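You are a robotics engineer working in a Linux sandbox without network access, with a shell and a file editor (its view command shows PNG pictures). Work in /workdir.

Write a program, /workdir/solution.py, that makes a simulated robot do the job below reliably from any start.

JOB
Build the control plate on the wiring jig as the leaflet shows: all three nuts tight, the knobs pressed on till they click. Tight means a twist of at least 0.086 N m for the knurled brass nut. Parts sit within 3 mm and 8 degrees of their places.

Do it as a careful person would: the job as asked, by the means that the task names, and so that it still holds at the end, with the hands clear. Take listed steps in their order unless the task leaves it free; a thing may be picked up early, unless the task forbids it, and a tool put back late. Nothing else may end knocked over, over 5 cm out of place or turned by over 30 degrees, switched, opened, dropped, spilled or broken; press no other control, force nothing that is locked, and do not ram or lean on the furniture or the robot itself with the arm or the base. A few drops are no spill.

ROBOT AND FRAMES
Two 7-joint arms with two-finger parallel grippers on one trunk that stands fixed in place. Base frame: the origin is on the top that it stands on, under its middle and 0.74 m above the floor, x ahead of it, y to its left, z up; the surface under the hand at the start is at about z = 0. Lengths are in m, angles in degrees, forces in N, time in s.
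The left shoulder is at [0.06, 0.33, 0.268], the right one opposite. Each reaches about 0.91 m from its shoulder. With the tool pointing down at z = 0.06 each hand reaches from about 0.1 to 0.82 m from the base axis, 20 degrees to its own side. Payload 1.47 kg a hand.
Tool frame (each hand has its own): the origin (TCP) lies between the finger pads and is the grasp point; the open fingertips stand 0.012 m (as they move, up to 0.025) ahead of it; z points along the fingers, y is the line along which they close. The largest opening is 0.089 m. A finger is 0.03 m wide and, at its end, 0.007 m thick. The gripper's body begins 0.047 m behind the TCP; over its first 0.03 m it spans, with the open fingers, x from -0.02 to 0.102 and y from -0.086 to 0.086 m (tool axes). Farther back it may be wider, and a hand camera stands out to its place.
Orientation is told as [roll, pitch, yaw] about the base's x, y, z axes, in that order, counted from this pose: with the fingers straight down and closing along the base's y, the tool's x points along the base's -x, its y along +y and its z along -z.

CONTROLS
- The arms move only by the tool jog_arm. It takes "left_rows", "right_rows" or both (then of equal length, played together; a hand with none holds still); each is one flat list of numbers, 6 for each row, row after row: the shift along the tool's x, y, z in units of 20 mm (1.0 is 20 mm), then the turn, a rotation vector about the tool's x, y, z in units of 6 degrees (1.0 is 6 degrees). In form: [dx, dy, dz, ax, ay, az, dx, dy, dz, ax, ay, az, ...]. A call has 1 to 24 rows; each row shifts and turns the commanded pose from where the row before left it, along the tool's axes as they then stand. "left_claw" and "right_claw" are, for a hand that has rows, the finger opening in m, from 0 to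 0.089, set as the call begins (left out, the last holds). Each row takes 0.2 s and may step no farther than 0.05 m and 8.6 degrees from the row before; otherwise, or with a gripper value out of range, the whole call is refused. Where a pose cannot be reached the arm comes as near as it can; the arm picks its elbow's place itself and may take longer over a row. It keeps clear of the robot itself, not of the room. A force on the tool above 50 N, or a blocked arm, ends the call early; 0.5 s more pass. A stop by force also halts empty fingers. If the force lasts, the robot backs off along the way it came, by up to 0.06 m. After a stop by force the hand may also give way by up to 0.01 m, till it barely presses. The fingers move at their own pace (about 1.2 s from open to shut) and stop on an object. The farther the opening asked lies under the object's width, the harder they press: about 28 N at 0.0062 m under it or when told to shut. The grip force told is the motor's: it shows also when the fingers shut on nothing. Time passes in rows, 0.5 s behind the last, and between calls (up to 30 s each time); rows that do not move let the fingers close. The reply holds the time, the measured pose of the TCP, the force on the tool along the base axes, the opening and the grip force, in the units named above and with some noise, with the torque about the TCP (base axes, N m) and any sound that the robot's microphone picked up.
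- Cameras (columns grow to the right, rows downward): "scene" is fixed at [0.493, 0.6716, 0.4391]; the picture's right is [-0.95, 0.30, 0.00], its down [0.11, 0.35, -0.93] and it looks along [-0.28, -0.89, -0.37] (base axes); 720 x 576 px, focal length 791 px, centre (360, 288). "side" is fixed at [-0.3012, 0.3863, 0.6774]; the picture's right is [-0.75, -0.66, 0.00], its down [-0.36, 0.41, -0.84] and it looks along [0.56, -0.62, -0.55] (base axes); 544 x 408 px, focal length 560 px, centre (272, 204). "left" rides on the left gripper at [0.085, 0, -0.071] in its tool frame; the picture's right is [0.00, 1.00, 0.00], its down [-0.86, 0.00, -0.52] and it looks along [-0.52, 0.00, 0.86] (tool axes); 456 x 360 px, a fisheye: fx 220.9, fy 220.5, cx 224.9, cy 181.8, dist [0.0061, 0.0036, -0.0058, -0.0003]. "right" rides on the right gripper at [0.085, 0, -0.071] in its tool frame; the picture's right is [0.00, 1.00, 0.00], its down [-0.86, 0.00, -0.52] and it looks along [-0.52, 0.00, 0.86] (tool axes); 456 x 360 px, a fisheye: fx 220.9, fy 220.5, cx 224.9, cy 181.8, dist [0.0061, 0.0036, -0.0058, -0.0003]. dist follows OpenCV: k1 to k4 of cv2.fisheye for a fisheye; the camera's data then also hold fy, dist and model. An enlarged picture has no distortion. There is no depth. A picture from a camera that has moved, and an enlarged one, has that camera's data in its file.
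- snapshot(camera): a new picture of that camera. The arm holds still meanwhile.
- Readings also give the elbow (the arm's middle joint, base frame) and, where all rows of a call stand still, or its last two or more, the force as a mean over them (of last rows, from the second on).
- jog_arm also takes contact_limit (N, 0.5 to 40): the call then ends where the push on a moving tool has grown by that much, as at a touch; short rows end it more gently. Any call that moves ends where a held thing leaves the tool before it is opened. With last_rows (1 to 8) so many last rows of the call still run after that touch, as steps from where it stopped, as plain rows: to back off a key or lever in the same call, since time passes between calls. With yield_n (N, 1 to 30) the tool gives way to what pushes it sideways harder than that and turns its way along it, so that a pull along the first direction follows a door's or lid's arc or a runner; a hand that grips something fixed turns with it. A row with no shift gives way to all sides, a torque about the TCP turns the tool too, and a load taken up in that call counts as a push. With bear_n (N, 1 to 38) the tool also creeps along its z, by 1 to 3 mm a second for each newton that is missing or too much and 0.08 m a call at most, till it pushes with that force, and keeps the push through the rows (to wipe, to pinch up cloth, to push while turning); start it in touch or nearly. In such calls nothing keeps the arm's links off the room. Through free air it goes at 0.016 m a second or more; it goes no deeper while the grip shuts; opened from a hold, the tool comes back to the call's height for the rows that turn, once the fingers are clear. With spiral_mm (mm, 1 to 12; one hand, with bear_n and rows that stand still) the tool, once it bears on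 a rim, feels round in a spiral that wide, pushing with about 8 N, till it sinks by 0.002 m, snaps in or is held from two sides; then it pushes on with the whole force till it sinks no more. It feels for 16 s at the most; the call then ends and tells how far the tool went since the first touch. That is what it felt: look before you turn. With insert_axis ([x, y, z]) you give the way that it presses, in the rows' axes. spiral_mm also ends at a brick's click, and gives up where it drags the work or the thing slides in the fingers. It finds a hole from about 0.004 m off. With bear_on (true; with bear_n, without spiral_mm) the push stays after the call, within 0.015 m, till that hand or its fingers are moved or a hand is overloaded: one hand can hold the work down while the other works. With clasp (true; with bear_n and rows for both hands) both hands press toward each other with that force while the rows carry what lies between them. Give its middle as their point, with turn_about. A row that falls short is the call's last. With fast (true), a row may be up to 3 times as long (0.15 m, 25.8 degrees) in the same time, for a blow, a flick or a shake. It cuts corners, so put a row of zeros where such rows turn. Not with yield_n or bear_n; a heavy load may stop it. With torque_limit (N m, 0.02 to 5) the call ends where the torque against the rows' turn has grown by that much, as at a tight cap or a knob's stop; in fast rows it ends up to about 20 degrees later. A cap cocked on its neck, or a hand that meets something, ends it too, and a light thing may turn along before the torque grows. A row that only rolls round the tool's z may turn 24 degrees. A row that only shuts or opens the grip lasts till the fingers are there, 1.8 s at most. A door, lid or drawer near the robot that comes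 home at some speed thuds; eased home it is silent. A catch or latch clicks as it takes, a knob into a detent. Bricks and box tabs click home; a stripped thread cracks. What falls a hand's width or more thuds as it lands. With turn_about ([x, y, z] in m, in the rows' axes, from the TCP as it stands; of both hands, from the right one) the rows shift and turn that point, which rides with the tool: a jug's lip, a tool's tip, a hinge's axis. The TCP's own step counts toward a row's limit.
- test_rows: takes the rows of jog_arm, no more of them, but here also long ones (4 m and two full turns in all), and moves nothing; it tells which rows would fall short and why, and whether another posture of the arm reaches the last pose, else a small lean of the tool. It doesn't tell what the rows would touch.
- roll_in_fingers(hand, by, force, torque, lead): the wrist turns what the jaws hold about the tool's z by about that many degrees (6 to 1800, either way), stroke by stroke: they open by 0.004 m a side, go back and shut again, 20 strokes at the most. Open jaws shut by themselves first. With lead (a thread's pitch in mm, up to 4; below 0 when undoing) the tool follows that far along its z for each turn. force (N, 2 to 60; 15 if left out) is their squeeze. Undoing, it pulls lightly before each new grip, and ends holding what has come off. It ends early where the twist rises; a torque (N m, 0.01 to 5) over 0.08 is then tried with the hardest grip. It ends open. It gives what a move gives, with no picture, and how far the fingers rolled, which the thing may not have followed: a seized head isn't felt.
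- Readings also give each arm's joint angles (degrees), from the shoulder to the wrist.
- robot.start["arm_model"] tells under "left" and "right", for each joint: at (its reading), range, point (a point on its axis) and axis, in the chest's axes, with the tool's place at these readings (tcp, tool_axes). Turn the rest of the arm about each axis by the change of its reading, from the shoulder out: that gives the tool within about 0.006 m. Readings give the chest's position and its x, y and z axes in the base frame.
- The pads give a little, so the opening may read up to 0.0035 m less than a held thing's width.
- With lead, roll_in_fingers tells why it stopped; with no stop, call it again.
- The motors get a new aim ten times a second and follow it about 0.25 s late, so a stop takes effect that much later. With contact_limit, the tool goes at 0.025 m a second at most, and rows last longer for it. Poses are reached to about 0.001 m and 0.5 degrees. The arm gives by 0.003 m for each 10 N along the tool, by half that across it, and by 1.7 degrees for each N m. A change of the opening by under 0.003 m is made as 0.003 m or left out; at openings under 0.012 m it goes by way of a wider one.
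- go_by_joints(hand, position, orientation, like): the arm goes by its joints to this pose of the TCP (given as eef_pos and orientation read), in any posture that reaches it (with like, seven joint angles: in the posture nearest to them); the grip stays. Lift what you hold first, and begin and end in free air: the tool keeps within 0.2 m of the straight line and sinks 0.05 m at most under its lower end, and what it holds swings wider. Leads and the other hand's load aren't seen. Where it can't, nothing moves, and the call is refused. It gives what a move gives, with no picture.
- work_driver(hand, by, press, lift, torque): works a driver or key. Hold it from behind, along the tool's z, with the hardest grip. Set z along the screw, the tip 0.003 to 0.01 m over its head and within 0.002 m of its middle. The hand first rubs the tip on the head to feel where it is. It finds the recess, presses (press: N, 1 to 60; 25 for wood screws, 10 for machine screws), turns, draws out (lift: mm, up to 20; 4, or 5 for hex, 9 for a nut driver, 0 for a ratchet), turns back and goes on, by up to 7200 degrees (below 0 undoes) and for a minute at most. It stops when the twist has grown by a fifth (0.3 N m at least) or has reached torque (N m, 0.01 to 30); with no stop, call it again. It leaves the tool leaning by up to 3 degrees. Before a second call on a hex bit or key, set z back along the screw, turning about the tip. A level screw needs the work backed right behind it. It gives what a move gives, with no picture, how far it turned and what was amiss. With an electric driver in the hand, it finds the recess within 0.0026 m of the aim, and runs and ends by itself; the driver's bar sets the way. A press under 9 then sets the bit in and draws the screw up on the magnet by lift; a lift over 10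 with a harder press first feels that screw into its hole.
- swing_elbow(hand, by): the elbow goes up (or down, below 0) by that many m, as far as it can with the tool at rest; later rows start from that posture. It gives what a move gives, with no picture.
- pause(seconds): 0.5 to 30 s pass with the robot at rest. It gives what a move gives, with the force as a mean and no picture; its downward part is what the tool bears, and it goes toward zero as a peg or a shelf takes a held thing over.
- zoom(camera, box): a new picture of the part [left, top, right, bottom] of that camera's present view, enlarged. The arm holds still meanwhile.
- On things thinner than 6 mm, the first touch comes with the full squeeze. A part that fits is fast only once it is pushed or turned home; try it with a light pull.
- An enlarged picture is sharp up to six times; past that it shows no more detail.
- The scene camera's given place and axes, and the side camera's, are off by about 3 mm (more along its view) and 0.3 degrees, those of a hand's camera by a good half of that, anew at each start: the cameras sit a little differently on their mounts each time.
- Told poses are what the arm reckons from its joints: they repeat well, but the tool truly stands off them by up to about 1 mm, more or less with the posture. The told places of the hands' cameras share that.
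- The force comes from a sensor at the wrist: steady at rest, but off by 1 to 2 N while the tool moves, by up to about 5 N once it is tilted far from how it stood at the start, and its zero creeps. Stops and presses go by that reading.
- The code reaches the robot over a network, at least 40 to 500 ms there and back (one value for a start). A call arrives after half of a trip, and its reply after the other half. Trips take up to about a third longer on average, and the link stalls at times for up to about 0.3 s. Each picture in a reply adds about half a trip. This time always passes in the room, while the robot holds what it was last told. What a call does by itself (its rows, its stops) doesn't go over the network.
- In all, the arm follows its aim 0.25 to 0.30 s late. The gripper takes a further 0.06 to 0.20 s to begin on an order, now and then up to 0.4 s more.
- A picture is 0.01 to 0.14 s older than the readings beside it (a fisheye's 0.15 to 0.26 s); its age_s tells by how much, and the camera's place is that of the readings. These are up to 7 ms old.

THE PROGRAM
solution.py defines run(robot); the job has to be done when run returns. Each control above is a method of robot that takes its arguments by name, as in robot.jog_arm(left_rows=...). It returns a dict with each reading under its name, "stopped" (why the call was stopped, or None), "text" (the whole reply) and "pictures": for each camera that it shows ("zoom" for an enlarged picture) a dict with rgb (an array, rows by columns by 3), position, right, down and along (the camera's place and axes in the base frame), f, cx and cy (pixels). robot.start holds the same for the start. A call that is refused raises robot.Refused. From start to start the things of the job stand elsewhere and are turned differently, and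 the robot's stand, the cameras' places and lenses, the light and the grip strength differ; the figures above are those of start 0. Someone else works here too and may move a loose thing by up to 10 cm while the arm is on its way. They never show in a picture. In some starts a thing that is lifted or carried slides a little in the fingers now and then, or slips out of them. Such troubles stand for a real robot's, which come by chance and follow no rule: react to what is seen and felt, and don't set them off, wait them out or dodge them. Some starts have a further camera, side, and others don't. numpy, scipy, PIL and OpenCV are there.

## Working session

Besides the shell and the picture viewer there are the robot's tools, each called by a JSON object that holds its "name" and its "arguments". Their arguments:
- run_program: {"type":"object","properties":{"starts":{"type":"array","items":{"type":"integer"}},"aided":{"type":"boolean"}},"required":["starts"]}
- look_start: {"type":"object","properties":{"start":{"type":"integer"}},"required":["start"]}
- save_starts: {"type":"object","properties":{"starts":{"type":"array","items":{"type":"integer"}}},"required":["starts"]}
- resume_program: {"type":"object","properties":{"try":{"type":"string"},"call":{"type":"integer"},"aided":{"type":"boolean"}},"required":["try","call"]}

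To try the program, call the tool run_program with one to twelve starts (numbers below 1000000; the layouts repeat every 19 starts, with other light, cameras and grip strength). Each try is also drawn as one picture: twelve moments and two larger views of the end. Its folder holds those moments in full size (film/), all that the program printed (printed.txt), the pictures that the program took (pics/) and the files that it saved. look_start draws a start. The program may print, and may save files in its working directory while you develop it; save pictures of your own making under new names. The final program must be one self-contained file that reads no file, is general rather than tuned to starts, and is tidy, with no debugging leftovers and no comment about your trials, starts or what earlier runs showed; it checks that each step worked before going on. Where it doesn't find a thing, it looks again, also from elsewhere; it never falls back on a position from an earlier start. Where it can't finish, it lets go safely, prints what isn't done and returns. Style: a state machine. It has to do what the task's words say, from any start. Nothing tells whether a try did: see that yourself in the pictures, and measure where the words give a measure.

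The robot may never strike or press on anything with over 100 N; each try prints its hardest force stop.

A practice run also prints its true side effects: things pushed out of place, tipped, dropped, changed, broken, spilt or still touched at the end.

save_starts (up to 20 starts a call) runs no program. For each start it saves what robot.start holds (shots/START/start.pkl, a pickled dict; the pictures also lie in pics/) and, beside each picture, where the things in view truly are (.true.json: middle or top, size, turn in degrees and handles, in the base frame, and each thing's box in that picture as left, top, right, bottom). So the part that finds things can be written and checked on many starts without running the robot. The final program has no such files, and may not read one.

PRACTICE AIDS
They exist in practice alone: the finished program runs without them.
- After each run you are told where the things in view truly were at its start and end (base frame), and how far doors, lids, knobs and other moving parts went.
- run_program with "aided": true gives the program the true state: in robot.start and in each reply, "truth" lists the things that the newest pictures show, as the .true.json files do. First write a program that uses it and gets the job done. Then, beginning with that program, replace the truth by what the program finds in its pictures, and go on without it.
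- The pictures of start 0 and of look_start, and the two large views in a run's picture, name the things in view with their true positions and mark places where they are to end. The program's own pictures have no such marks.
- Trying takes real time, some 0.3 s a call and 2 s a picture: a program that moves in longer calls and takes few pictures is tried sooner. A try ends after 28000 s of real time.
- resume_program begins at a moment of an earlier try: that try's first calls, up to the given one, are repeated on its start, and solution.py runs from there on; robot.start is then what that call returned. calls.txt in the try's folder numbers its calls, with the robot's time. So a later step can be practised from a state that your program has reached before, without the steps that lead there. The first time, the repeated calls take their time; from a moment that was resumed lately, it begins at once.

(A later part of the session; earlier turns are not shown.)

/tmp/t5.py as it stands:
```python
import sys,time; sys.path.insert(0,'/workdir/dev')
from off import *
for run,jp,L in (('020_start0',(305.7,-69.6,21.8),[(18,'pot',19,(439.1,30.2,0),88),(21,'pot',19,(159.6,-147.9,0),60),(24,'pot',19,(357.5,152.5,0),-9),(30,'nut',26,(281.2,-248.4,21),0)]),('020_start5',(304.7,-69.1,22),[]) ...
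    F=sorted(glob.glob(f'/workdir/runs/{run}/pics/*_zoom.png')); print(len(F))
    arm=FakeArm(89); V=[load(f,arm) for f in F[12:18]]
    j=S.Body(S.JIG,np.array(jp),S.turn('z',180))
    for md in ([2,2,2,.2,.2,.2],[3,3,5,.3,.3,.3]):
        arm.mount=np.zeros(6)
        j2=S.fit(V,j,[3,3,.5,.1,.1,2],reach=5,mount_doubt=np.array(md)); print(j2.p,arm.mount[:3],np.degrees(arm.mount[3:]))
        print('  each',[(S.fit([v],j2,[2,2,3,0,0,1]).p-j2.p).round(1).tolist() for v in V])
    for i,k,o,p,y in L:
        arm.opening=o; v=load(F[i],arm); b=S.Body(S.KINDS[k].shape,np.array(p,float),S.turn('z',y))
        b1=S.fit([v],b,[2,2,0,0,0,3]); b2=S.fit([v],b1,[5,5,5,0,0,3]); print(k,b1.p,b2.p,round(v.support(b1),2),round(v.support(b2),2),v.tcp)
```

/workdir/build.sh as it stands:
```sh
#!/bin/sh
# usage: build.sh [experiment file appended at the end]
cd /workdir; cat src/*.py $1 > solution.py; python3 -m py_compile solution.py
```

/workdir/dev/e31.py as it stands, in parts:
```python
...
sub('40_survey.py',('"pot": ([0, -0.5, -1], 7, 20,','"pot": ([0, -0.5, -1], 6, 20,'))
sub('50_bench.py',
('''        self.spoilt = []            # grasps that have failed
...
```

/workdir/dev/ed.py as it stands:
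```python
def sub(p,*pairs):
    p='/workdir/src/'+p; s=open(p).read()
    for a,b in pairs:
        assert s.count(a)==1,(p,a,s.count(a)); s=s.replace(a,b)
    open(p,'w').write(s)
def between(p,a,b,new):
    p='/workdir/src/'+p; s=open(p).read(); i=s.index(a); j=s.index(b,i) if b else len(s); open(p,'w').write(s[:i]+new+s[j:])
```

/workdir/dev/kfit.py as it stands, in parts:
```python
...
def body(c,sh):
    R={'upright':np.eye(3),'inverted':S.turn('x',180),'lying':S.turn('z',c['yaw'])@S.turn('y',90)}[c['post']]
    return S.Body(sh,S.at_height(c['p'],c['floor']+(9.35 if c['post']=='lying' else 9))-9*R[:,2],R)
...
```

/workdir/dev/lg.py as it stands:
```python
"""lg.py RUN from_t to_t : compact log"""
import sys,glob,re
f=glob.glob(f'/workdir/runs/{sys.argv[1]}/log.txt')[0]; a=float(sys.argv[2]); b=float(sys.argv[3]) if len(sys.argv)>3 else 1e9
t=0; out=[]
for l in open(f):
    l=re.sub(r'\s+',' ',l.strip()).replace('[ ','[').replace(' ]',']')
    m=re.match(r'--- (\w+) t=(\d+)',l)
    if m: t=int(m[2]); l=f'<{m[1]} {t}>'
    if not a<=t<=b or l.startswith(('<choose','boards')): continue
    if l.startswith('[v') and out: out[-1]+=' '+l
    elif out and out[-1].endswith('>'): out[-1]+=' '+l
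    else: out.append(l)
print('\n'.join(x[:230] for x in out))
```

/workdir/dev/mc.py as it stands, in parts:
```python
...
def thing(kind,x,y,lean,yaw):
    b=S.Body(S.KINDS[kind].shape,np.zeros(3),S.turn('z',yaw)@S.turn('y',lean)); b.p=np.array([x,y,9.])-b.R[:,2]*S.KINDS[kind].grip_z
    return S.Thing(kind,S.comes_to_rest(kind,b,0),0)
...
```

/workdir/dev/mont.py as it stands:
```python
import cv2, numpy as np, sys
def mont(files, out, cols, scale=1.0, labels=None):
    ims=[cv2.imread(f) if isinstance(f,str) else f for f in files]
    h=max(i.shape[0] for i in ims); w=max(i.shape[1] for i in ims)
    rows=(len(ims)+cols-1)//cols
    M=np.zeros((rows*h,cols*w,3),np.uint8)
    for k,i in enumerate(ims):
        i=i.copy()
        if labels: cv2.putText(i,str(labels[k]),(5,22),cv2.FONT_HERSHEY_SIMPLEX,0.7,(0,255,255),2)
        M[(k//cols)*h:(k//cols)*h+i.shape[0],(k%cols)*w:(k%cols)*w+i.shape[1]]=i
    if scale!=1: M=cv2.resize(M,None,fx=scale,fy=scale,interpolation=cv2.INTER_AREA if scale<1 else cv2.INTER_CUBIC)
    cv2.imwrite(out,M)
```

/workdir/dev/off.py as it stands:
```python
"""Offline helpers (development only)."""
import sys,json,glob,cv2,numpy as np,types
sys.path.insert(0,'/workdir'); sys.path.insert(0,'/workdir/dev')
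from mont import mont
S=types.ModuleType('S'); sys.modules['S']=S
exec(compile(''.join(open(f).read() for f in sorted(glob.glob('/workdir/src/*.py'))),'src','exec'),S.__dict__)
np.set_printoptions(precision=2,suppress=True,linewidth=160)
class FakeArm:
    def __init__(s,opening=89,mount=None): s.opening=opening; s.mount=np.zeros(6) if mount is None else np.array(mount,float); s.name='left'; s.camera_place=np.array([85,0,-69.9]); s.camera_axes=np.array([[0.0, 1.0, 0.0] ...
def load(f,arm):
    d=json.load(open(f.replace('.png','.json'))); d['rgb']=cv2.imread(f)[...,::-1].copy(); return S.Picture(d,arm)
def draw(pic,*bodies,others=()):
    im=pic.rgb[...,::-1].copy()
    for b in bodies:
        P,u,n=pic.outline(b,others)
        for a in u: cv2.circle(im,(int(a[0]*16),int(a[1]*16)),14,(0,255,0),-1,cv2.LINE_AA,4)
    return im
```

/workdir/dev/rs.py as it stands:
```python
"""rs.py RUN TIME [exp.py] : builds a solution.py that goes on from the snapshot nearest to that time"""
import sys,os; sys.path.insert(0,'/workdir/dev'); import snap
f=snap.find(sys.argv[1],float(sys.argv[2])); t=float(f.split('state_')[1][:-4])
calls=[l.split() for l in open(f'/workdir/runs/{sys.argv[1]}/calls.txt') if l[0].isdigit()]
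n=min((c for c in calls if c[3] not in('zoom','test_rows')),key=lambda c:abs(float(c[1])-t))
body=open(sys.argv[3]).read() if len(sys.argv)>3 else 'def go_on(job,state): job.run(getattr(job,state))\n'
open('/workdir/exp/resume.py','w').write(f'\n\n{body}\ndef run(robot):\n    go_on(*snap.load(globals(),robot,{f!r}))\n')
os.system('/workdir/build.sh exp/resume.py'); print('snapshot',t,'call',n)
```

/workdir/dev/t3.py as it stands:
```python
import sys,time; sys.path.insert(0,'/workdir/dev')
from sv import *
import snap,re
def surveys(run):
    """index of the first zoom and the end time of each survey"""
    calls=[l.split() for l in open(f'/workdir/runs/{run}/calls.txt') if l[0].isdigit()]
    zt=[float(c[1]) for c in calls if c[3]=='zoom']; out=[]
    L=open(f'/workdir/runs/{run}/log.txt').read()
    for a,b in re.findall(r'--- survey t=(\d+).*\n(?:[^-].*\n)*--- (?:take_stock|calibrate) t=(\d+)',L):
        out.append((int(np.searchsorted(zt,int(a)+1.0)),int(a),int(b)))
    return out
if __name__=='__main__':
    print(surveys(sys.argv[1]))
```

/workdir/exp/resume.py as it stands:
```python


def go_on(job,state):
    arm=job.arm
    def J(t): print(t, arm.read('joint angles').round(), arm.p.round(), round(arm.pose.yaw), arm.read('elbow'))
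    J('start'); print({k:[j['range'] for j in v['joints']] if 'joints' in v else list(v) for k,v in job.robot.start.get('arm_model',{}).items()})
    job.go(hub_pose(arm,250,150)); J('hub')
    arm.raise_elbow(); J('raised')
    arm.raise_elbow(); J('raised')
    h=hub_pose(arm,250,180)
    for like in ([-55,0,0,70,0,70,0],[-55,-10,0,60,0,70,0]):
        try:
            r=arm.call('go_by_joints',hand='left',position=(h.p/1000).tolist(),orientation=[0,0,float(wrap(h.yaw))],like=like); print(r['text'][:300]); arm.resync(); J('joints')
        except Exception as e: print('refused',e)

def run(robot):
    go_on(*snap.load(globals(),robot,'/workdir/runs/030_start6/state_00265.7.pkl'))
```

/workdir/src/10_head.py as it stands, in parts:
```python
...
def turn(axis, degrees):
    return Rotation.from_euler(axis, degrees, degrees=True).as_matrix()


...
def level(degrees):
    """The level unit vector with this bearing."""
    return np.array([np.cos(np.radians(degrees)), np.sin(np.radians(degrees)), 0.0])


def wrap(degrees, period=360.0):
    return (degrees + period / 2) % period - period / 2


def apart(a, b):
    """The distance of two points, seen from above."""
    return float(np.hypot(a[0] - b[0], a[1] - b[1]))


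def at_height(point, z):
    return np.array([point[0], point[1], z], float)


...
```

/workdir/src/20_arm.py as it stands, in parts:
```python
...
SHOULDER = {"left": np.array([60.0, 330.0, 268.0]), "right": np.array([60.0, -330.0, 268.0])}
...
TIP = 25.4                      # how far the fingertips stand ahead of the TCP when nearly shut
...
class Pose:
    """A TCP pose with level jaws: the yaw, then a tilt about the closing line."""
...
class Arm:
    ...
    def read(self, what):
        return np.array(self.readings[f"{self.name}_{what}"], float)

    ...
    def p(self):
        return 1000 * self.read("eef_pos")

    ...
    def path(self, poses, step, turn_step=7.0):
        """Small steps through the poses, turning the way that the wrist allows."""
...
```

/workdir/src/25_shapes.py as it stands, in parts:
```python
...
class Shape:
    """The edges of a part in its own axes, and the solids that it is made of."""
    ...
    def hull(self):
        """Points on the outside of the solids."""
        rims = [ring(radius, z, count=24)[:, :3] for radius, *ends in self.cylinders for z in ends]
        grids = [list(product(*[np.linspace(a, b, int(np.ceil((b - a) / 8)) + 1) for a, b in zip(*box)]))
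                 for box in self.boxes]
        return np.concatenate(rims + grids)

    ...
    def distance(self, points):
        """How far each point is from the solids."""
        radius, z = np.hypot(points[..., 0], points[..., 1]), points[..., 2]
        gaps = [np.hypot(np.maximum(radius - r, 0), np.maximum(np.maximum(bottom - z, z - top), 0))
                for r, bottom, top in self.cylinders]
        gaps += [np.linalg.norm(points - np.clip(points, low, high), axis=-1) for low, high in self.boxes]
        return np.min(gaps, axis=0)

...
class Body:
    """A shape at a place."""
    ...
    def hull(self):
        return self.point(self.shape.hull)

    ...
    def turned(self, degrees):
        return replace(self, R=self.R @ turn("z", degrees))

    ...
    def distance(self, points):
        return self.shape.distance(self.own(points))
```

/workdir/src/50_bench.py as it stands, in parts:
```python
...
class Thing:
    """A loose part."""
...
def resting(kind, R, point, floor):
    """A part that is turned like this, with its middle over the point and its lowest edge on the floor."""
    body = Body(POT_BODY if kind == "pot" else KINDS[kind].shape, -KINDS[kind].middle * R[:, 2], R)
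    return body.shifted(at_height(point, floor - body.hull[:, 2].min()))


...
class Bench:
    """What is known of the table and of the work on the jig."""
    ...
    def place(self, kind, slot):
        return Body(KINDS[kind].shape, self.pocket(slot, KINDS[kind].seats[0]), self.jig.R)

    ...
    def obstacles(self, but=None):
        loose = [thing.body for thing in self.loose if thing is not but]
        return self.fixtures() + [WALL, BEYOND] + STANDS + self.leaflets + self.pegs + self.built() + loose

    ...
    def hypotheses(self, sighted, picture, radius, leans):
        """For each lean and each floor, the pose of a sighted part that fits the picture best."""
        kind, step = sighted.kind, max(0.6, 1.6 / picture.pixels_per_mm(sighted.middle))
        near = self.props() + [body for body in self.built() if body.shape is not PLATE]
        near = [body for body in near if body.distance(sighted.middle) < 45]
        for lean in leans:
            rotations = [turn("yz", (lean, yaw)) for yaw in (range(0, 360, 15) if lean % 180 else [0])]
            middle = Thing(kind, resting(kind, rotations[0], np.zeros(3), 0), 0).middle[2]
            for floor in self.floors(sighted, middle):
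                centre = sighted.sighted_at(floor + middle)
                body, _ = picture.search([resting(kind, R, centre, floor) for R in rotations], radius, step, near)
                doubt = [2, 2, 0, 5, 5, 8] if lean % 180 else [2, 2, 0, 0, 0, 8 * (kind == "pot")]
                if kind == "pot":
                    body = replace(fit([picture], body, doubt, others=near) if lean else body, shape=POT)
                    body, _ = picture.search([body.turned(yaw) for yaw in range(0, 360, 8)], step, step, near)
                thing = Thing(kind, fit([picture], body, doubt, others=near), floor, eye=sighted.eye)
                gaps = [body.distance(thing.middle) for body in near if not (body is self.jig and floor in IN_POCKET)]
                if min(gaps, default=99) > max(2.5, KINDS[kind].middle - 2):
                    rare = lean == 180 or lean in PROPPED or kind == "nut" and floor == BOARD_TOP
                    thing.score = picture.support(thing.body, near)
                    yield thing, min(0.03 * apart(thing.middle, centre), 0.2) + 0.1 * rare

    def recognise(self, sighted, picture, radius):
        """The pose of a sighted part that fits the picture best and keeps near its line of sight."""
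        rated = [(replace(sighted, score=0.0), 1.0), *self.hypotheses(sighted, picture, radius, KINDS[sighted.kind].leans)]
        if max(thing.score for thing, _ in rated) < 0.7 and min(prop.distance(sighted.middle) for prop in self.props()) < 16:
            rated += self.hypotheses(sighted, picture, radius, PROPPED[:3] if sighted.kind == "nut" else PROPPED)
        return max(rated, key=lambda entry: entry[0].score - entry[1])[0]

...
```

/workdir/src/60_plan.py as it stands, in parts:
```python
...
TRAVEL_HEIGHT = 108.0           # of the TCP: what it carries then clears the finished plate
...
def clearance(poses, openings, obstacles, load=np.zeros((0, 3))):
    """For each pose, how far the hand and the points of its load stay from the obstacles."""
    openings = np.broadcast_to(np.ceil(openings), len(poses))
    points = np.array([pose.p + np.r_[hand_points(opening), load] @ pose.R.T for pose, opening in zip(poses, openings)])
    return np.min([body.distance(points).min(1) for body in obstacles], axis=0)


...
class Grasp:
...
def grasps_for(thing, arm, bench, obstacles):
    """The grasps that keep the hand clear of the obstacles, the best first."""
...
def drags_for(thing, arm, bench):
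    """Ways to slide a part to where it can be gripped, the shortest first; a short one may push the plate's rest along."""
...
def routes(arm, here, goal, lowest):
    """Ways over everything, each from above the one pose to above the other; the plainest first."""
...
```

```bash
cd /workdir && python3 - <<'E'
import sys; sys.path.insert(0,'dev')
from ed import *
sub('50_bench.py',
('''                    yield thing, min(0.03 * apart(thing.middle, centre), 0.2) + 0.1 * rare
''','''                    yield thing, min(0.03 * apart(thing.middle, centre), 0.2) + 0.2 * step * rare
'''),
('''        """For each lean and each floor, the pose of a sighted part that fits the picture best."""
''','''        """For each lean and each floor, the pose of a sighted part that fits the picture best, and its handicap.

        That grows with the distance from the line of sight and, for rare poses, with the picture's coarseness.
        """
'''),
('''        """The pose of a sighted part that fits the picture best and keeps near its line of sight."""
''','''        """The likeliest pose of a sighted part."""
'''))
E
(python3 dev/t5.py 022_start0 022_start1 022_start12 022_start15 022_start5 022_start9 025_start11 025_start14 025_start17 025_start8 > /tmp/a.txt 2>&1 &) ; python3 dev/t5.py 030_start2 030_start3 030_start4 030_start6 030_start7 030_start10 030_start13 030_start16 030_start18 2>&1; sleep 20; cat /tmp/a.txt
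```

```text
030_start2 8s rest off 0.0 0.0 first: ['pot', 'pot', 'pot']
030_start3 8s rest off 0.0 0.0 first: ['pot', 'pot', 'pot']
    extra pot [([436.0, -92.0, 7.0], 0.35)]
030_start4 7s rest off 0.0 0.0 first: ['pot', 'pot', 'pot']
030_start6 8s rest off 0.0 0.0 first: ['pot', 'pot', 'pot']
030_start7 9s rest off 0.0 0.0 first: ['pot', 'pot', 'pot']
030_start10 8s rest off 0.0 0.0 first: ['pot', 'pot', 'pot']
    extra pot [([415.0, 35.0, 7.0], 0.34)]
030_start13 8s rest off 0.0 0.0 first: ['pot', 'pot', 'pot']
    extra pot [([318.0, 2.0, 7.0], 0.33)]
030_start16 8s rest off 0.0 0.0 first: ['pot', 'pot', 'pot']
030_start18 8s rest off 0.0 0.0 first: ['pot', 'pot', 'pot']
022_start0 9s rest off 0.0 0.0 first: ['pot', 'pot', 'pot']
    extra pot [([394.0, -185.0, 7.0], 0.35)]
    MISS nut [ 229. -249.   24.] tilt 0 nearest 4.5
    MISS nut [ 279. -249.   24.] tilt 0 nearest 4.3
    knob [ 460. -348.    9.] tilt 0 foot 0.0: lean 89 floor 0 s0.69
    MISS knob [180. -89.   9.] tilt 0 nearest 5.0
022_start1 8s rest off 0.0 0.0 first: ['pot', 'pot', 'pot']
    knob [428.  36.   9.] tilt 180 foot 0.0: lean 0 floor 0 s0.83
022_start12 8s rest off 0.0 0.0 first: ['pot', 'pot', 'pot']
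    knob [306. -69.   9.] tilt 90 foot -0.003: lean 0 floor 0 s0.61
022_start15 9s rest off 0.0 0.0 first: ['pot', 'pot', 'pot']
    MISS nut [ 217. -306.   24.] tilt 0 nearest 4.3
    MISS knob [ 124. -217.    9.] tilt 0 nearest 4.3
022_start5 8s rest off 0.0 0.0 first: ['pot', 'pot', 'pot']
    extra pot [([389.0, 51.0, 7.0], 0.33)]
022_start9 9s rest off 0.0 0.0 first: ['pot', 'pot', 'pot']
    extra pot [([378.0, -206.0, 7.0], 0.34)]
    MISS nut [ 336. -373.   24.] tilt 0 nearest 7.1
    MISS nut [ 386. -377.   24.] tilt 0 nearest 6.8
    MISS nut [ 436. -380.   24.] tilt 0 nearest 6.6
    MISS knob [ 419. -441.   23.] tilt 0 nearest 4.3
    knob [ 238. -410.    9.] tilt 0 foot 0.0: lean 88 floor 0 s0.69
025_start11 8s rest off 0.0 0.0 first: ['pot', 'pot', 'pot']
    extra pot [([338.0, 7.0, 7.0], 0.35)]
025_start14 8s rest off 0.0 0.0 first: ['pot', 'pot', 'pot']
025_start17 8s rest off 0.0 0.0 first: ['pot', 'pot', 'pot']
    extra pot [([427.0, 21.0, 7.0], 0.35)]
025_start8 8s rest off 0.0 0.0 first: ['pot', 'pot', 'pot']
    MISS nut [ 431. -283.   24.] tilt 0 nearest 4.7
```

```bash
cd /workdir && cat > dev/mc.py <<'E'
from off import *
import time
class A(S.Arm):
    def __init__(s): s.name='left'; s.shoulder=S.SHOULDER['left']
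    pose=S.Pose(np.array([300,0,108.]),120)
B=S.Bench(); B.jig=S.Body(S.JIG,np.array([255,-69,22.]),S.turn('z',180)); B.rest=S.Body(S.REST,np.array([346,-90,14.1]),S.turn('z',-2))
B.boards=[S.Body(S.Shape(boxes=[([-74,-55,0],[74,55,14])]),np.array([323,-301,0.]),S.turn('z',28))]
B.leaflets=[S.Body(S.Shape(boxes=[([0,-222,-200],[150,222,305])]),np.array([450,-21,0.]),S.turn('y',25))]
for k in S.SLOTS: B.fitted['pot'][k]=B.place('pot',k)
B.fitted['plate'][0]=B.place('plate',0)
rng=np.random.default_rng(0); arm=A()
def thing(kind,x,y,lean,yaw):
    b=S.resting(kind,S.turn('yz',(lean,yaw)),np.array([x,y,0.]),0)
    return S.Thing(kind,S.replace(b,shape=S.POT).turned(rng.uniform(0,360) if lean==0 else 180+rng.uniform(-100,100)) if kind=='pot' else b,0)
for kind,lean in (('knob',0),('knob',90),('knob',180),('nut',0),('nut',90),('pot',0),('pot',90),('pot',113))[int(sys.argv[1])::2]:
    bad=[];n=dr=0;t=time.time();tm=0
    while n<60:
        x,y=rng.uniform(180,450),rng.uniform(-260,60); T=thing(kind,x,y,lean,rng.uniform(0,360))
        d=min(o.distance(T.body.hull).min() for o in B.obstacles())
        if not 0.1<d<12: continue
        n+=1; B.loose=[T]
        if not S.grasps_for(T,arm,B,B.obstacles(T)):
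            t1=time.time(); D=next(S.drags_for(T,arm,B),None); tm=max(tm,time.time()-t1)
            if D is None: bad.append((round(x),round(y)))
            else: dr+=1
        B.loose=[]
    print(kind,lean,'drags',dr,'bad',len(bad),'of',n,bad[:14],round((time.time()-t)/n,2),round(tm,1),flush=True)
E
cd dev; (timeout 550 python3 mc.py 0 > /tmp/a.txt 2>&1 &); timeout 550 python3 mc.py 1; sleep 5; cat /tmp/a.txt
```

```text
knob 90 drags 0 bad 0 of 60 [] 0.35 0
nut 0 drags 0 bad 1 of 60 [(327, -50)] 0.53 12.6
pot 0 drags 0 bad 0 of 60 [] 0.13 0
pot 113 drags 0 bad 0 of 60 [] 0.34 0
knob 0 drags 0 bad 0 of 60 [] 0.33 0
knob 180 drags 1 bad 1 of 60 [(304, -14)] 0.69 16.0
```

```bash
sleep 45; cat /tmp/a.txt; ps aux | grep mc.py | head -3
```

```text
knob 0 drags 0 bad 0 of 60 [] 0.33 0
knob 180 drags 1 bad 1 of 60 [(304, -14)] 0.69 16.0
nut 90 drags 0 bad 1 of 60 [(303, -49)] 0.6 15.1
pot 90 drags 1 bad 0 of 60 [] 0.41 5.1
agent     7290  0.0  0.0   4320  2584 ?        S    06:04   0:00 grep mc.py
```

```bash
cd /workdir && python3 - <<'E'
import sys; sys.path.insert(0,'dev')
from ed import *
between('60_plan.py','''    for yaw in range(0, 360, 30):
        under =''','''

def drags_for''','''    for yaw, aside in product(range(0, 360, 30), (0, 9, -9)):
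        middle = thing.middle + aside * level(top + yaw)
        under = (hull - middle) @ turn("z", top + yaw)
        under = hull[(abs(under[:, 0]) < 16) & (abs(abs(under[:, 1]) - 9) < 4.5)]
        pose = Pose(at_height(middle, under[:, 2].max(initial=middle[2]) + TIP), top + yaw)
        yield Grasp(pose, 0, 0, abs(aside) / 3 + abs(wrap(yaw, 180)) / 30 * (thing.posture == "lying"))
''')
E
cd dev; (timeout 550 python3 mc.py 0 > /tmp/a.txt 2>&1 &); timeout 550 python3 mc.py 1; sleep 30; cat /tmp/a.txt; grep -n "def pins_on" -A12 ../src/60_plan.py
```

```text
knob 90 drags 0 bad 0 of 60 [] 0.36 0
nut 0 drags 1 bad 0 of 60 [] 0.44 6.3
pot 0 drags 0 bad 0 of 60 [] 0.14 0
pot 113 drags 0 bad 0 of 60 [] 0.37 0
knob 0 drags 0 bad 0 of 60 [] 0.36 0
knob 180 drags 2 bad 0 of 60 [] 0.53 5.9
nut 90 drags 0 bad 1 of 60 [(303, -49)] 0.67 18.4
136:def pins_on(thing):
137-    """Poses with the fingertips on top of a part; a lying one is best nested between them."""
138-    hull, top = thing.body.hull, bearing(thing.body.R[:, 2])
139-    for yaw, aside in product(range(0, 360, 30), (0, 9, -9)):
140-        middle = thing.middle + aside * level(top + yaw)
141-        under = (hull - middle) @ turn("z", top + yaw)
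142-        under = hull[(abs(under[:, 0]) < 16) & (abs(abs(under[:, 1]) - 9) < 4.5)]
143-        pose = Pose(at_height(middle, under[:, 2].max(initial=middle[2]) + TIP), top + yaw)
144-        yield Grasp(pose, 0, 0, abs(aside) / 3 + abs(wrap(yaw, 180)) / 30 * (thing.posture == "lying"))
145-
146-
147-def drags_for(thing, arm, bench):
148-    """Ways to slide a part to where it can be gripped, the shortest first; a short one may push the plate's rest along."""
```

```bash
cd /workdir && cat > exp/short.py <<'E'


PATIENCE = 10
E
./build.sh exp/short.py
```

```text
(no output)
```

{"name": "run_program", "arguments": {"starts": [20,28,31,34]}}

```text
start 20: the program ran to its end; ended at 1076 s after 778 calls; force stops 0; side effects: none; picture: runs/032_start20/film.png
truly, at the start (base frame, m): control pot middle [0.378, 0.194, 0.017], turned 52.0 degrees; control pot middle [0.274, 0.169, 0.017], turned 87.0 degrees; control pot middle [0.104, 0.114, 0.017], turned -168.0 degrees; control plate middle [0.4, -0.093, 0.015], turned -82.0 degrees; knurled brass nut middle [0.178, -0.247, 0.024], turned 87.0 degrees; black dome knob middle [0.227, -0.285, 0.023], turned -147.0 degrees; knurled brass nut middle [0.228, -0.25, 0.024], turned 87.0 degrees; black dome knob middle [0.428, 0.036, 0.009], turned 29.0 degrees; knurled brass nut middle [0.278, -0.252, 0.024], turned 87.0 degrees; black dome knob middle [0.246, -0.135, 0.009], turned 102.0 degrees; control plate leaflet middle [0.61, -0.045, 0.133], turned -94.0 degrees; plate rest middle [0.4, -0.093, 0.007], turned -82.0 degrees; pole piece middle [0.394, 0.296, 0.021], turned -90.0 degrees; pole piece middle [0.362, 0.296, 0.021], turned -90.0 degrees; pole piece middle [0.33, 0.296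, 0.021], turned -90.0 degrees; pole piece middle [0.298, 0.296, 0.021], turned -90.0 degrees
truly, at the end (base frame, m): control pot middle [0.3, -0.114, 0.03], turned -90.0 degrees; control pot middle [0.3, -0.07, 0.03], turned -93.0 degrees; control pot middle [0.3, -0.025, 0.03], turned -90.0 degrees; control plate middle [0.306, -0.07, 0.028], turned -90.0 degrees; knurled brass nut middle [0.305, -0.114, 0.032], turned -51.0 degrees; black dome knob middle [0.305, -0.114, 0.046], turned -71.0 degrees; knurled brass nut middle [0.305, -0.025, 0.032], turned -36.0 degrees; black dome knob middle [0.305, -0.025, 0.046], turned 1.0 degrees; knurled brass nut middle [0.305, -0.071, 0.032], turned 90.0 degrees; black dome knob middle [0.305, -0.071, 0.046], turned -165.0 degrees; plate rest middle [0.4, -0.093, 0.007], turned -82.0 degrees; control plate leaflet middle [0.61, -0.045, 0.133], turned -94.0 degrees; pole piece middle [0.298, 0.296, 0.021], turned -90.0 degrees; pole piece middle [0.266, 0.296, 0.021], turned -90.0 degrees; pole piece middle [0.33, 0.296, 0.021], turned -90.0 degrees; knob board middle [0.226, -0.278, 0.013], turned -93.0 degrees
The control plate is built.

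start 28: the program ran to its end; ended at 1103 s after 771 calls; force stops 0; side effects: none; picture: runs/032_start28/film.png
truly, at the start (base frame, m): control pot middle [0.379, 0.071, 0.017], turned 33.0 degrees; control pot middle [0.038, -0.108, 0.017], turned -110.0 degrees; control pot middle [0.192, -0.279, 0.017], turned -154.0 degrees; control plate middle [0.392, -0.138, 0.015], turned -98.0 degrees; knurled brass nut middle [0.336, -0.373, 0.024], turned 86.0 degrees; black dome knob middle [0.419, -0.441, 0.023], turned 4.0 degrees; knurled brass nut middle [0.386, -0.377, 0.024], turned 86.0 degrees; black dome knob middle [0.326, -0.282, 0.009], turned -163.0 degrees; knurled brass nut middle [0.436, -0.38, 0.024], turned 86.0 degrees; black dome knob middle [0.238, -0.41, 0.009], turned -159.0 degrees; knob board middle [0.384, -0.404, 0.013], turned -94.0 degrees; control plate leaflet middle [0.591, -0.099, 0.133], turned -88.0 degrees; plate rest middle [0.392, -0.138, 0.007], turned -98.0 degrees; pole piece middle [0.394, 0.196, 0.021], turned -90.0 degrees; pole piece middle [0.362, 0.196, 0.021], turned -90.0 degrees; pole piece middle [0.33, 0.196, 0.021], turned -90.0 degrees
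truly, at the end (base frame, m): control pot middle [0.3, -0.17, 0.03], turned -92.0 degrees; control pot middle [0.299, -0.125, 0.03], turned -91.0 degrees; control pot middle [0.3, -0.215, 0.03], turned -92.0 degrees; control plate middle [0.305, -0.17, 0.028], turned -90.0 degrees; knurled brass nut middle [0.305, -0.17, 0.032], turned 78.0 degrees; black dome knob middle [0.305, -0.215, 0.046], turned 170.0 degrees; knurled brass nut middle [0.304, -0.125, 0.032], turned 108.0 degrees; black dome knob middle [0.305, -0.17, 0.046], turned -89.0 degrees; knurled brass nut middle [0.305, -0.215, 0.032], turned 47.0 degrees; black dome knob middle [0.304, -0.125, 0.046], turned -144.0 degrees; plate rest middle [0.392, -0.138, 0.007], turned -98.0 degrees; pole piece middle [0.298, 0.196, 0.021], turned -90.0 degrees; pole piece middle [0.266, 0.196, 0.021], turned -90.0 degrees; pole piece middle [0.33, 0.196, 0.021], turned -90.0 degrees; pole piece middle [0.362, 0.196, 0.021], turned -90.0 degrees; pole piece middle [0.394, 0.196, 0.021], turned -90.0 degrees
Trouble in approach: the knob is not at [ 326. -282.   11.]
The control plate is built.

start 31: the program ran to its end; ended at 1099 s after 790 calls; force stops 0; side effects: none; picture: runs/032_start31/film.png
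truly, at the start (base frame, m): control pot middle [0.325, 0.09, 0.017], turned 7.0 degrees; control pot middle [0.383, 0.102, 0.017], turned -142.0 degrees; control pot middle [0.125, -0.127, 0.017], turned -35.0 degrees; control plate middle [0.346, -0.091, 0.015], turned -92.0 degrees; knurled brass nut middle [0.265, -0.302, 0.024], turned 118.0 degrees; black dome knob middle [0.306, -0.069, 0.009], turned -67.0 degrees; knurled brass nut middle [0.309, -0.279, 0.024], turned 118.0 degrees; black dome knob middle [0.186, -0.331, 0.009], turned -110.0 degrees; knurled brass nut middle [0.353, -0.256, 0.024], turned 118.0 degrees; black dome knob middle [0.271, -0.245, 0.009], turned -172.0 degrees; control plate leaflet middle [0.542, -0.022, 0.133], turned -89.0 degrees; knob board middle [0.322, -0.304, 0.013], turned -62.0 degrees; plate rest middle [0.346, -0.091, 0.007], turned -92.0 degrees
truly, at the end (base frame, m): control pot middle [0.25, -0.025, 0.03], turned -91.0 degrees; control pot middle [0.249, -0.115, 0.03], turned -92.0 degrees; control pot middle [0.25, -0.07, 0.03], turned -93.0 degrees; control plate middle [0.254, -0.071, 0.028], turned -90.0 degrees; knurled brass nut middle [0.254, -0.115, 0.032], turned 3.0 degrees; black dome knob middle [0.255, -0.025, 0.046], turned 109.0 degrees; knurled brass nut middle [0.255, -0.025, 0.032], turned 2.0 degrees; black dome knob middle [0.254, -0.115, 0.046], turned -85.0 degrees; knurled brass nut middle [0.255, -0.07, 0.032], turned 114.0 degrees; black dome knob middle [0.255, -0.07, 0.046], turned -32.0 degrees; plate rest middle [0.345, -0.091, 0.007], turned -92.0 degrees; control plate leaflet middle [0.542, -0.022, 0.133], turned -89.0 degrees; pole piece middle [0.28, 0.296, 0.021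], turned -90.0 degrees; pole piece middle [0.312, 0.296, 0.021], turned -90.0 degrees; pole piece middle [0.248, 0.296, 0.021], turned -90.0 degrees; pole piece middle [0.344, 0.296, 0.021], turned -90.0 degrees
Trouble in fit_pot: the left arm was stopped: stopped in row 8 (left hand): the held thing left the tool; the commanded pose is now the measured one
The control plate is built.

start 34: the program ran to its end; ended at 4448 s after 6538 calls; force stops 0; side effects: none; picture: runs/032_start34/film.png
truly, at the start (base frame, m): control pot middle [0.316, 0.084, 0.017], turned -82.0 degrees; control pot middle [0.092, 0.018, 0.017], turned 70.0 degrees; control pot middle [0.33, 0.176, 0.017], turned 27.0 degrees; control plate middle [0.381, -0.039, 0.015], turned -82.0 degrees; knurled brass nut middle [0.218, -0.306, 0.024], turned 94.0 degrees; black dome knob middle [0.378, -0.039, 0.026], turned 160.0 degrees; knurled brass nut middle [0.267, -0.303, 0.024], turned 94.0 degrees; black dome knob middle [0.124, -0.217, 0.009], turned 147.0 degrees; knurled brass nut middle [0.317, -0.3, 0.024], turned 94.0 degrees; black dome knob middle [0.407, -0.269, 0.009], turned -127.0 degrees; control plate leaflet middle [0.541, -0.037, 0.133], turned -89.0 degrees; plate rest middle [0.381, -0.039, 0.007], turned -82.0 degrees; knob board middle [0.269, -0.331, 0.013], turned -86.0 degrees; pole piece middle [0.344, 0.246, 0.021], turned -90.0 degrees; pole piece middle [0.312, 0.246, 0.021], turned -90.0 degrees; pole piece middle [0.28, 0.246, 0.021], turned -90.0 degrees
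truly, at the end (base frame, m): control pot middle [0.25, -0.12, 0.03], turned -92.0 degrees; control pot middle [0.251, -0.165, 0.03], turned -91.0 degrees; control pot middle [0.251, -0.075, 0.03], turned -91.0 degrees; control plate middle [0.255, -0.121, 0.028], turned -90.0 degrees; knurled brass nut middle [0.256, -0.165, 0.032], turned -34.0 degrees; black dome knob middle [0.256, -0.075, 0.046], turned -110.0 degrees; knurled brass nut middle [0.255, -0.12, 0.032], turned 108.0 degrees; black dome knob middle [0.256, -0.165, 0.046], turned -109.0 degrees; knurled brass nut middle [0.256, -0.075, 0.032], turned -20.0 degrees; black dome knob middle [0.255, -0.12, 0.046], turned -126.0 degrees; plate rest middle [0.381, -0.039, 0.007], turned -82.0 degrees; control plate leaflet middle [0.541, -0.037, 0.133], turned -89.0 degrees; pole piece middle [0.28, 0.246, 0.021], turned -90.0 degrees; pole piece middle [0.312, 0.246, 0.021], turned -90.0 degrees; pole piece middle [0.248, 0.246, 0.021], turned -90.0 degrees; pole piece middle [0.344, 0.246, 0.021], turned -90.0 degrees
Trouble in approach: the left arm was stopped: it fell short
The control plate is built.
```

```bash
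cd /workdir && cat dev/lg2.sh; grep -c . runs/032_start34/log.txt; grep -- "^--- \|TROUBLE" runs/032_start34/log.txt | awk '{printf "%s %s | ", $2,$3}' | head -c 5000; echo; awk '{print $4}' runs/032_start34/calls.txt | sort | uniq -c
```

```text
#!/bin/sh
# lg2.sh RUN FROM TO : log without routine lines
python3 dev/lg.py $1 $2 $3 | grep -v "^twist\|^grip \|pushed\|^shaft s\|^width\|^stem \|leaflet" | awk '!/^truth/{delete s; print; next} !s[$0]++' | cut -c1-200
546
prepare t=0 | survey t=8 | calibrate t=54 | take_stock t=89 | choose t=89 | approach t=89 | take t=105 | fit_pot t=120 | choose t=143 | approach t=143 | take t=151 | fit_pot t=170 | choose t=192 | approach t=192 | take t=202 | set_down t=215 | choose t=228 | approach t=228 | take t=232 | fit_pot t=245 | choose t=269 | approach t=269 | take t=275 | set_down t=294 | choose t=306 | approach t=306 | take t=311 | fit_plate t=323 | choose t=351 | approach t=351 | take t=358 | fit_nut t=374 | choose t=401 | tighten t=401 | choose t=518 | approach t=518 | take t=524 | fit_nut t=537 | choose t=566 | tighten t=566 | choose t=678 | approach t=678 | take t=684 | set_down t=702 | choose t=718 | approach t=718 | take t=722 | fit_nut t=734 | choose t=756 | tighten t=756 | choose t=872 | straighten t=872 | choose t=914 | approach t=914 | take t=921 | fit_knob t=933 | choose t=956 | press t=956 | choose t=984 | approach t=984 | take t=991 | fit_knob t=1004 | choose t=1026 | press t=1026 | choose t=1050 | approach t=1050 | take t=1078 | set_down t=1096 | choose t=1320 | approach t=1320 | take t=1324 | set_down t=1336 | choose t=1561 | approach t=1561 | take t=1565 | set_down t=1579 | choose t=1802 | approach t=1802 | take t=1806 | set_down t=1820 | choose t=2045 | approach t=2045 | take t=2049 | set_down t=2064 | choose t=2287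 | approach t=2287 | take t=2291 | set_down t=2310 | recover t=2532 | survey t=2556 | take_stock t=2610 | choose t=2610 | approach t=2610 | in approach: | recover t=2638 | survey t=2644 | take_stock t=2702 | choose t=2702 | approach t=2702 | take t=2745 | set_down t=2764 | choose t=2988 | approach t=2988 | take t=2992 | set_down t=3004 | choose t=3228 | approach t=3228 | take t=3232 | set_down t=3246 | choose t=3470 | approach t=3470 | take t=3474 | set_down t=3490 | choose t=3713 | approach t=3713 | take t=3717 | set_down t=3736 | choose t=3954 | approach t=3954 | take t=3958 | set_down t=3976 | recover t=4195 | survey t=4218 | take_stock t=4272 | choose t=4272 | approach t=4272 | take t=4296 | set_down t=4310 | choose t=4326 | approach t=4337 | take t=4343 | fit_knob t=4355 | choose t=4383 | press t=4383 | choose t=4411 | straighten t=4411 | choose t=4444 | retire t=4444 | 
      6 go_by_joints
    736 jog_arm
    115 pause
      1 swing_elbow
   5565 test_rows
    115 zoom
```

```bash
cd /workdir && sh dev/lg2.sh 032_start34 1045 1600 | head -50; sh dev/lg2.sh 032_start34 2600 2770 | head -40;  sh dev/lg2.sh 032_start34 4270 4345 | head -40
```

```text
<approach 1050> grasp left knob [121. -212.4 32.3] yaw 496 tilt 34 open 31.52040086444736 cost 17.0 slide None
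look knob lean 0 to 0 [123.8 -216.8 9.] moved [-1. -0.2 -0.7] yaw 0 floor 0 s0.71 [v043]
grasp left knob [123.4 -216.1 32.4] yaw 120 tilt 22 open 28.540018907690268 cost 12.2 slide None
look knob lean 0 to 0 [124.2 -216.9 9.] moved [0.4 -0. 0.] yaw 0 floor 0 s0.85 [v044]
grasp left knob [123.8 -216.2 32.4] yaw 120 tilt 22 open 28.540018907690254 cost 12.2 slide None
<take 1078> at grasp off [0.6 -0.4 0.]
<set_down 1096> set down at [124.3 -217.4 -0.1] lean 0 touch True
<approach 1320> grasp left knob [123.9 -216.7 32.4] yaw 120 tilt 22 open 28.544250736563786 cost 12.2 slide None
look knob lean 0 to 0 [124.7 -216.8 9.] moved [0.4 0.6 0.] yaw 0 floor 0 s0.84 [v045]
grasp left knob [124.3 -216.1 32.4] yaw 120 tilt 22 open 28.540018907690268 cost 12.2 slide None
<take 1324> at grasp off [-0.1 -0.6 -0.2]
<set_down 1336> set down at [124.4 -217.2 0.1] lean 0 touch True
<approach 1561> grasp left knob [124. -216.5 32.4] yaw 120 tilt 22 open 28.540018907690254 cost 12.2 slide None
look knob lean 0 to 0 [125.1 -216.9 9.] moved [0.6 0.3 0.] yaw 0 floor 0 s0.83 [v046]
grasp left knob [124.6 -216.2 32.4] yaw 120 tilt 22 open 28.540018907690268 cost 12.2 slide None
<take 1565> at grasp off [-0.3 0.1 -0.3]
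<set_down 1579> set down at [125.3 -217.7 0.1] lean 0 touch True
<take_stock 2610> rest [382.8 -38.8 14.1] 8 s0.93
knob upright 0 [130.2 -218.1 9.] yaw 0 floor 0 s0.61
<approach 2610> grasp left knob [131. -218.1 32.4] yaw 180 tilt -22 open 28.54001890769024 cost 12.7 slide None
move None [134.2 -217.1 108.8] [131. -218.1 74.4] 0
TROUBLE in approach: the left arm was stopped: it fell short
<recover 2638> seated? knob 1 off [4.7 -2.3 -0.] lean 0.0 yaw 0.0 s0.31 [v051]
<survey 2644> posture [53.7 -14.4 1.2 106.9 0.1 87.4 -90.1] [289.6 2.7 380.1]
<take_stock 2702> rest [383. -38.4 14.1] 8 s0.92
knob lying 88 [129.6 -218.2 9.5] yaw 150 floor 0 s0.63
<approach 2702> grasp left knob [126. -213.8 32.2] yaw 495 tilt 34 open 31.512621805869845 cost 17.2 slide None
look knob lean 0 to 0 [128.2 -217.8 9.] moved [-1.4 0.3 -0.5] yaw 0 floor 0 s0.76 [v052]
grasp left knob [127.8 -217.1 32.4] yaw 120 tilt 22 open 28.540018907690254 cost 12.2 slide None
look knob lean 0 to 0 [128.6 -218.2 9.] moved [0.3 -0.3 0.] yaw 0 floor 0 s0.79 [v053]
grasp left knob [128.2 -217.5 32.4] yaw 120 tilt 22 open 28.540018907690254 cost 12.2 slide None
<take 2745> at grasp off [0.2 -0.4 0.4]
<set_down 2764> set down at [128.9 -218.2 0.] lean 0 touch True
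<take_stock 4272> rest [382.6 -38.7 14.1] 9 s0.93
knob upright 0 [137. -217.9 9.] yaw 0 floor 0 s0.64
<approach 4272> grasp left knob [137. -217.1 32.4] yaw 90 tilt 22 open 28.540018907690254 cost 12.5 slide None
look knob lean 0 to 0 [135.4 -218. 9.] moved [-1.6 -0.1 0.] yaw 0 floor 0 s0.77 [v060]
grasp left knob [135.4 -217.2 32.4] yaw 90 tilt 22 open 28.540018907690254 cost 12.2 slide None
<take 4296> at grasp off [-0.3 -0.1 -0.5]
<set_down 4310> set down at [362.1 99.7 -0.3] lean 0 touch True
posture [54.1 -14.3 0.8 106.9 0.2 87.4 -90.2] [289.6 2.2 379.8]
<approach 4337> grasp left knob [362.1 99.7 30.] yaw 60 tilt 0 open 28.54425073656376 cost 0.0 slide None
look knob lean 0 to 0 [363.3 100. 9.] moved [1.2 0.3 0.] yaw 0 floor 0 s0.82 [v061]
grasp left knob [363.3 100. 30.] yaw 60 tilt 0 open 28.540018907690254 cost 0.0 slide None
<take 4343> at grasp off [-0. -0.2 0.7]
```

```bash
cd /workdir && grep -n "TROUBLE" -B12 -A22 runs/032_start28/log.txt | grep -v "pushed\|twist\|grip " | cut -c1-220
```

```text
272-   shaft s0.72
273-seated? nut 1 off [-0.5 -0.6  0. ] lean 0.0 yaw -179.8 s0.84
274-      [v032]
275---- choose t=783 [-49  35  61]
276---- straighten t=783 [-49  35  61]
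277-seated? plate 0 off [-0.4  0.7 -0. ] lean 0.1 yaw 0.4 s0.82
278-      [v033]
279---- choose t=793 [-22  12  51]
280---- approach t=793 [-22  12  51]
281-grasp left knob [ 325.5 -291.9   32.4] yaw 447 tilt 0 open 30.537733879516853 cost 13.4 slide None
282-look knob lean 20 to 117 [ 325.7 -281.9   11.5] moved [0. 0. 0.] yaw 120 floor 0 s0.00
283-      [v034]
284:TROUBLE in approach: the knob is not at [ 326. -282.   11.]
285---- recover t=798 [-18  16  63]
286-seated? knob 0 off [ 4.3 -2.3 -0. ] lean 0.0 yaw 0.0 s0.30
287-      [v035]
288-seated? knob -1 off [ 5.  -2.3 -0. ] lean 0.0 yaw 0.0 s0.35
289-      [v036]
290-seated? knob 1 off [ 5.5 -0.4 -0. ] lean 0.0 yaw 0.0 s0.30
291-      [v037]
292---- survey t=811 [-21  14  56]
293-posture [ 53.4 -14.4   1.4 107.2   0.3  87.3 -90.3] [289.4   2.7 379.4]
294---- take_stock t=852 [-4 17 89]
295-rest [ 392.3 -137.6   14.1] -8 s0.93
296-  knob upright 0 [ 417.8 -440.4   23. ] yaw 0 floor 14 s0.80
297-  knob upright 0 [ 236.8 -409.1    9. ] yaw 0 floor 0 s0.65
298-  knob upright 0 [ 378.4 -280.4    9. ] yaw 0 floor 0 s0.62
299-  knob lying 94 [408.1 294.8   8.7] yaw -2 floor 0 s0.37
300-  boards [([332.0, 222.0], [93.0, 169.0]), ([384.0, -402.0], [115.0, 149.0])] leaflets [([500.0, -102.0], 2, 223), ([528.0, 254.0], 0, 71)]
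301---- choose t=852 [-4 17 89]
302---- approach t=852 [-4 17 89]
303-grasp left knob [ 378.4 -280.4   30. ] yaw 15 tilt 0 open 28.540018907690303 cost 0.0 slide None
304-look knob lean 0 to 0 [ 377.9 -280.5    9. ] moved [-0.5 -0.1  0. ] yaw 0 floor 0 s0.78
305-      [v038]
306-grasp left knob [ 377.9 -280.5   30. ] yaw 15 tilt 0 open 28.540018907690303 cost 0.0 slide None
```

```bash
cd /workdir && cat > exp/x3.py <<'E'
def go_on(job, state):
    s = getattr(job, state)
    while s != job.set_down:
        s = s()
    arm = job.arm
    print("joints", arm.read("joint angles"), arm.pose)
    def t(*poses):
        rows = arm.rows(arm.path(poses, 400, 60))
        print([(p.p.round().tolist(), round(p.yaw), p.tilt) for p in poses], job.robot.test_rows(left_rows=np.ravel(rows).tolist())["text"][:420])
    here = arm.pose
    for z in (60, 80, 108, 178):
        t(here.at_height(z))
    goal = Pose(np.array([362., 100, 54]), 60, 22)
    for way in routes(arm, here, goal, TRAVEL_HEIGHT):
        t(*way, goal)
        steps = [step for step in arm.path(way, 40, 20) if step.p[2] >= min(way[0].p[2], way[-1].p[2])]
        print("   clear", clearance(steps, 30, job.bench.obstacles()).min(), clearance([way[0], way[-1]], 30, job.bench.obstacles()))
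E
python3 dev/rs.py 032_start34 1050 exp/x3.py
```

```text
snapshot 1050.2 call ['598', '1050.2', 's', 'pause']
```

{"name": "resume_program", "arguments": {"try": "032_start34", "call": 598}}

```text
start 34: the program ran to its end; ended at 1094 s after 62 calls; force stops 0; side effects: cp knob is still touched; picture: runs/033_start34/film.png
truly, at the start (base frame, m): control pot middle [0.316, 0.084, 0.017], turned -82.0 degrees; control pot middle [0.092, 0.018, 0.017], turned 70.0 degrees; control pot middle [0.33, 0.176, 0.017], turned 27.0 degrees; control plate middle [0.381, -0.039, 0.015], turned -82.0 degrees; knurled brass nut middle [0.218, -0.306, 0.024], turned 94.0 degrees; black dome knob middle [0.378, -0.039, 0.026], turned 160.0 degrees; knurled brass nut middle [0.267, -0.303, 0.024], turned 94.0 degrees; black dome knob middle [0.124, -0.217, 0.009], turned 147.0 degrees; knurled brass nut middle [0.317, -0.3, 0.024], turned 94.0 degrees; black dome knob middle [0.407, -0.269, 0.009], turned -127.0 degrees; control plate leaflet middle [0.541, -0.037, 0.133], turned -89.0 degrees; plate rest middle [0.381, -0.039, 0.007], turned -82.0 degrees; knob board middle [0.269, -0.331, 0.013], turned -86.0 degrees; pole piece middle [0.344, 0.246, 0.021], turned -90.0 degrees; pole piece middle [0.312, 0.246, 0.021], turned -90.0 degrees; pole piece middle [0.28, 0.246, 0.021], turned -90.0 degrees
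truly, at the end (base frame, m): control pot middle [0.25, -0.12, 0.03], turned -92.0 degrees; control pot middle [0.251, -0.165, 0.03], turned -91.0 degrees; control pot middle [0.251, -0.075, 0.03], turned -92.0 degrees; control plate middle [0.255, -0.121, 0.028], turned -90.0 degrees; knurled brass nut middle [0.256, -0.166, 0.032], turned -34.0 degrees; black dome knob middle [0.256, -0.075, 0.046], turned -110.0 degrees; knurled brass nut middle [0.255, -0.121, 0.032], turned 108.0 degrees; black dome knob middle [0.124, -0.217, 0.021], turned 147.0 degrees; knurled brass nut middle [0.256, -0.075, 0.032], turned -20.0 degrees; black dome knob middle [0.255, -0.121, 0.046], turned -126.0 degrees; knob board middle [0.269, -0.331, 0.013], turned -86.0 degrees; plate rest middle [0.381, -0.039, 0.007], turned -82.0 degrees; control plate leaflet middle [0.541, -0.037, 0.133], turned -89.0 degrees
 and 0.0 degrees; no clear posture reaches the last pose from here; it does with the tool turned by [-14.0, 3.0, -4.0] degrees about the base axes)
[([124.0, -216.0, 178.0], 120, 22.000000000000007)] left hand would fall short: row 1 (row 1: the arm would meet the other arm; short by 0.1 m and 0.0 degrees; no clear posture reaches the last pose from here)
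[([124.0, -216.0, 108.0], 120, 22.000000000000007), ([362.0, 100.0, 108.0], 60, 22), ([362.0, 100.0, 54.0], 60, 22)] left hand would fall short: row 1 (row 1: the arm would meet the other arm; short by 0.03 m and 0.0 degrees; another posture of the arm reaches the last pose)
   clear 0.0 [12.5  0. ]
[([124.0, -216.0, 108.0], 120, 22.000000000000007), ([289.0, 2.0, 108.0], 120, 22.000000000000007), ([289.0, 2.0, 108.0], 60, 22), ([362.0, 100.0, 108.0], 60, 22), ([362.0, 100.0, 54.0], 60, 22)] left hand would fall short: row 1 (row 1: the arm would meet the other arm; short by 0.03 m and 0.0 degrees; another posture of the arm reaches the last pose)
   clear 0.0 [12.5  0. ]
[([124.0, -216.0, 108.0], 120, 22.000000000000007), ([289.0, 2.0, 108.0], 148, 0.0), ([289.0, 2.0, 108.0], 42, 0.0), ([362.0, 100.0, 108.0], 60, 22), ([362.0, 100.0, 54.0], 60, 22)] left hand would fall short: row 1 (row 1: the arm would meet the other arm; short by 0.03 m and 0.0 degrees; another posture of the arm reaches the last pose)
   clear 0.0 [12.5  0. ]
[([124.0, -216.0, 178.0], 120, 22.000000000000007), ([362.0, 100.0, 178.0], 60, 22), ([362.0, 100.0, 54.0], 60, 22)] left hand would fall short: row 1 (row 1: the arm would meet the other arm; short by 0.1 m and 0.0 degrees; another posture of the arm reaches the last pose)
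   clear 12.491650975546492 [12.5 23.6]
[([124.0, -216.0, 178.0], 120, 22.000000000000007), ([289.0, 2.0, 178.0], 120, 22.000000000000007), ([289.0, 2.0, 178.0], 60, 22), ([362.0, 100.0, 178.0], 60, 22), ([362.0, 100.0, 54.0], 60, 22)] left hand would fall short: row 1, 2 (row 1: the arm would meet the other arm; short by 0.1 m and 0.0 degrees; another posture of the arm reaches the last pose)
   clear 12.491650975546492 [12.5 23.6]
[([124.0, -216.0, 178.0], 120, 22.000000000000007), ([289.0, 2.0, 178.0], 148, 0.0), ([289.0, 2.0, 178.0], 42, 0.0), ([362.0, 100.0, 178.0], 60, 22), ([362.0, 100.0, 54.0], 60, 22)] left hand would fall short: row 1, 2 (row 1: the arm would meet the other arm; short by 0.1 m and 0.0 degrees; another posture of the arm reaches the last pose)
   clear 12.491650975546492 [12.5 23.6]
```

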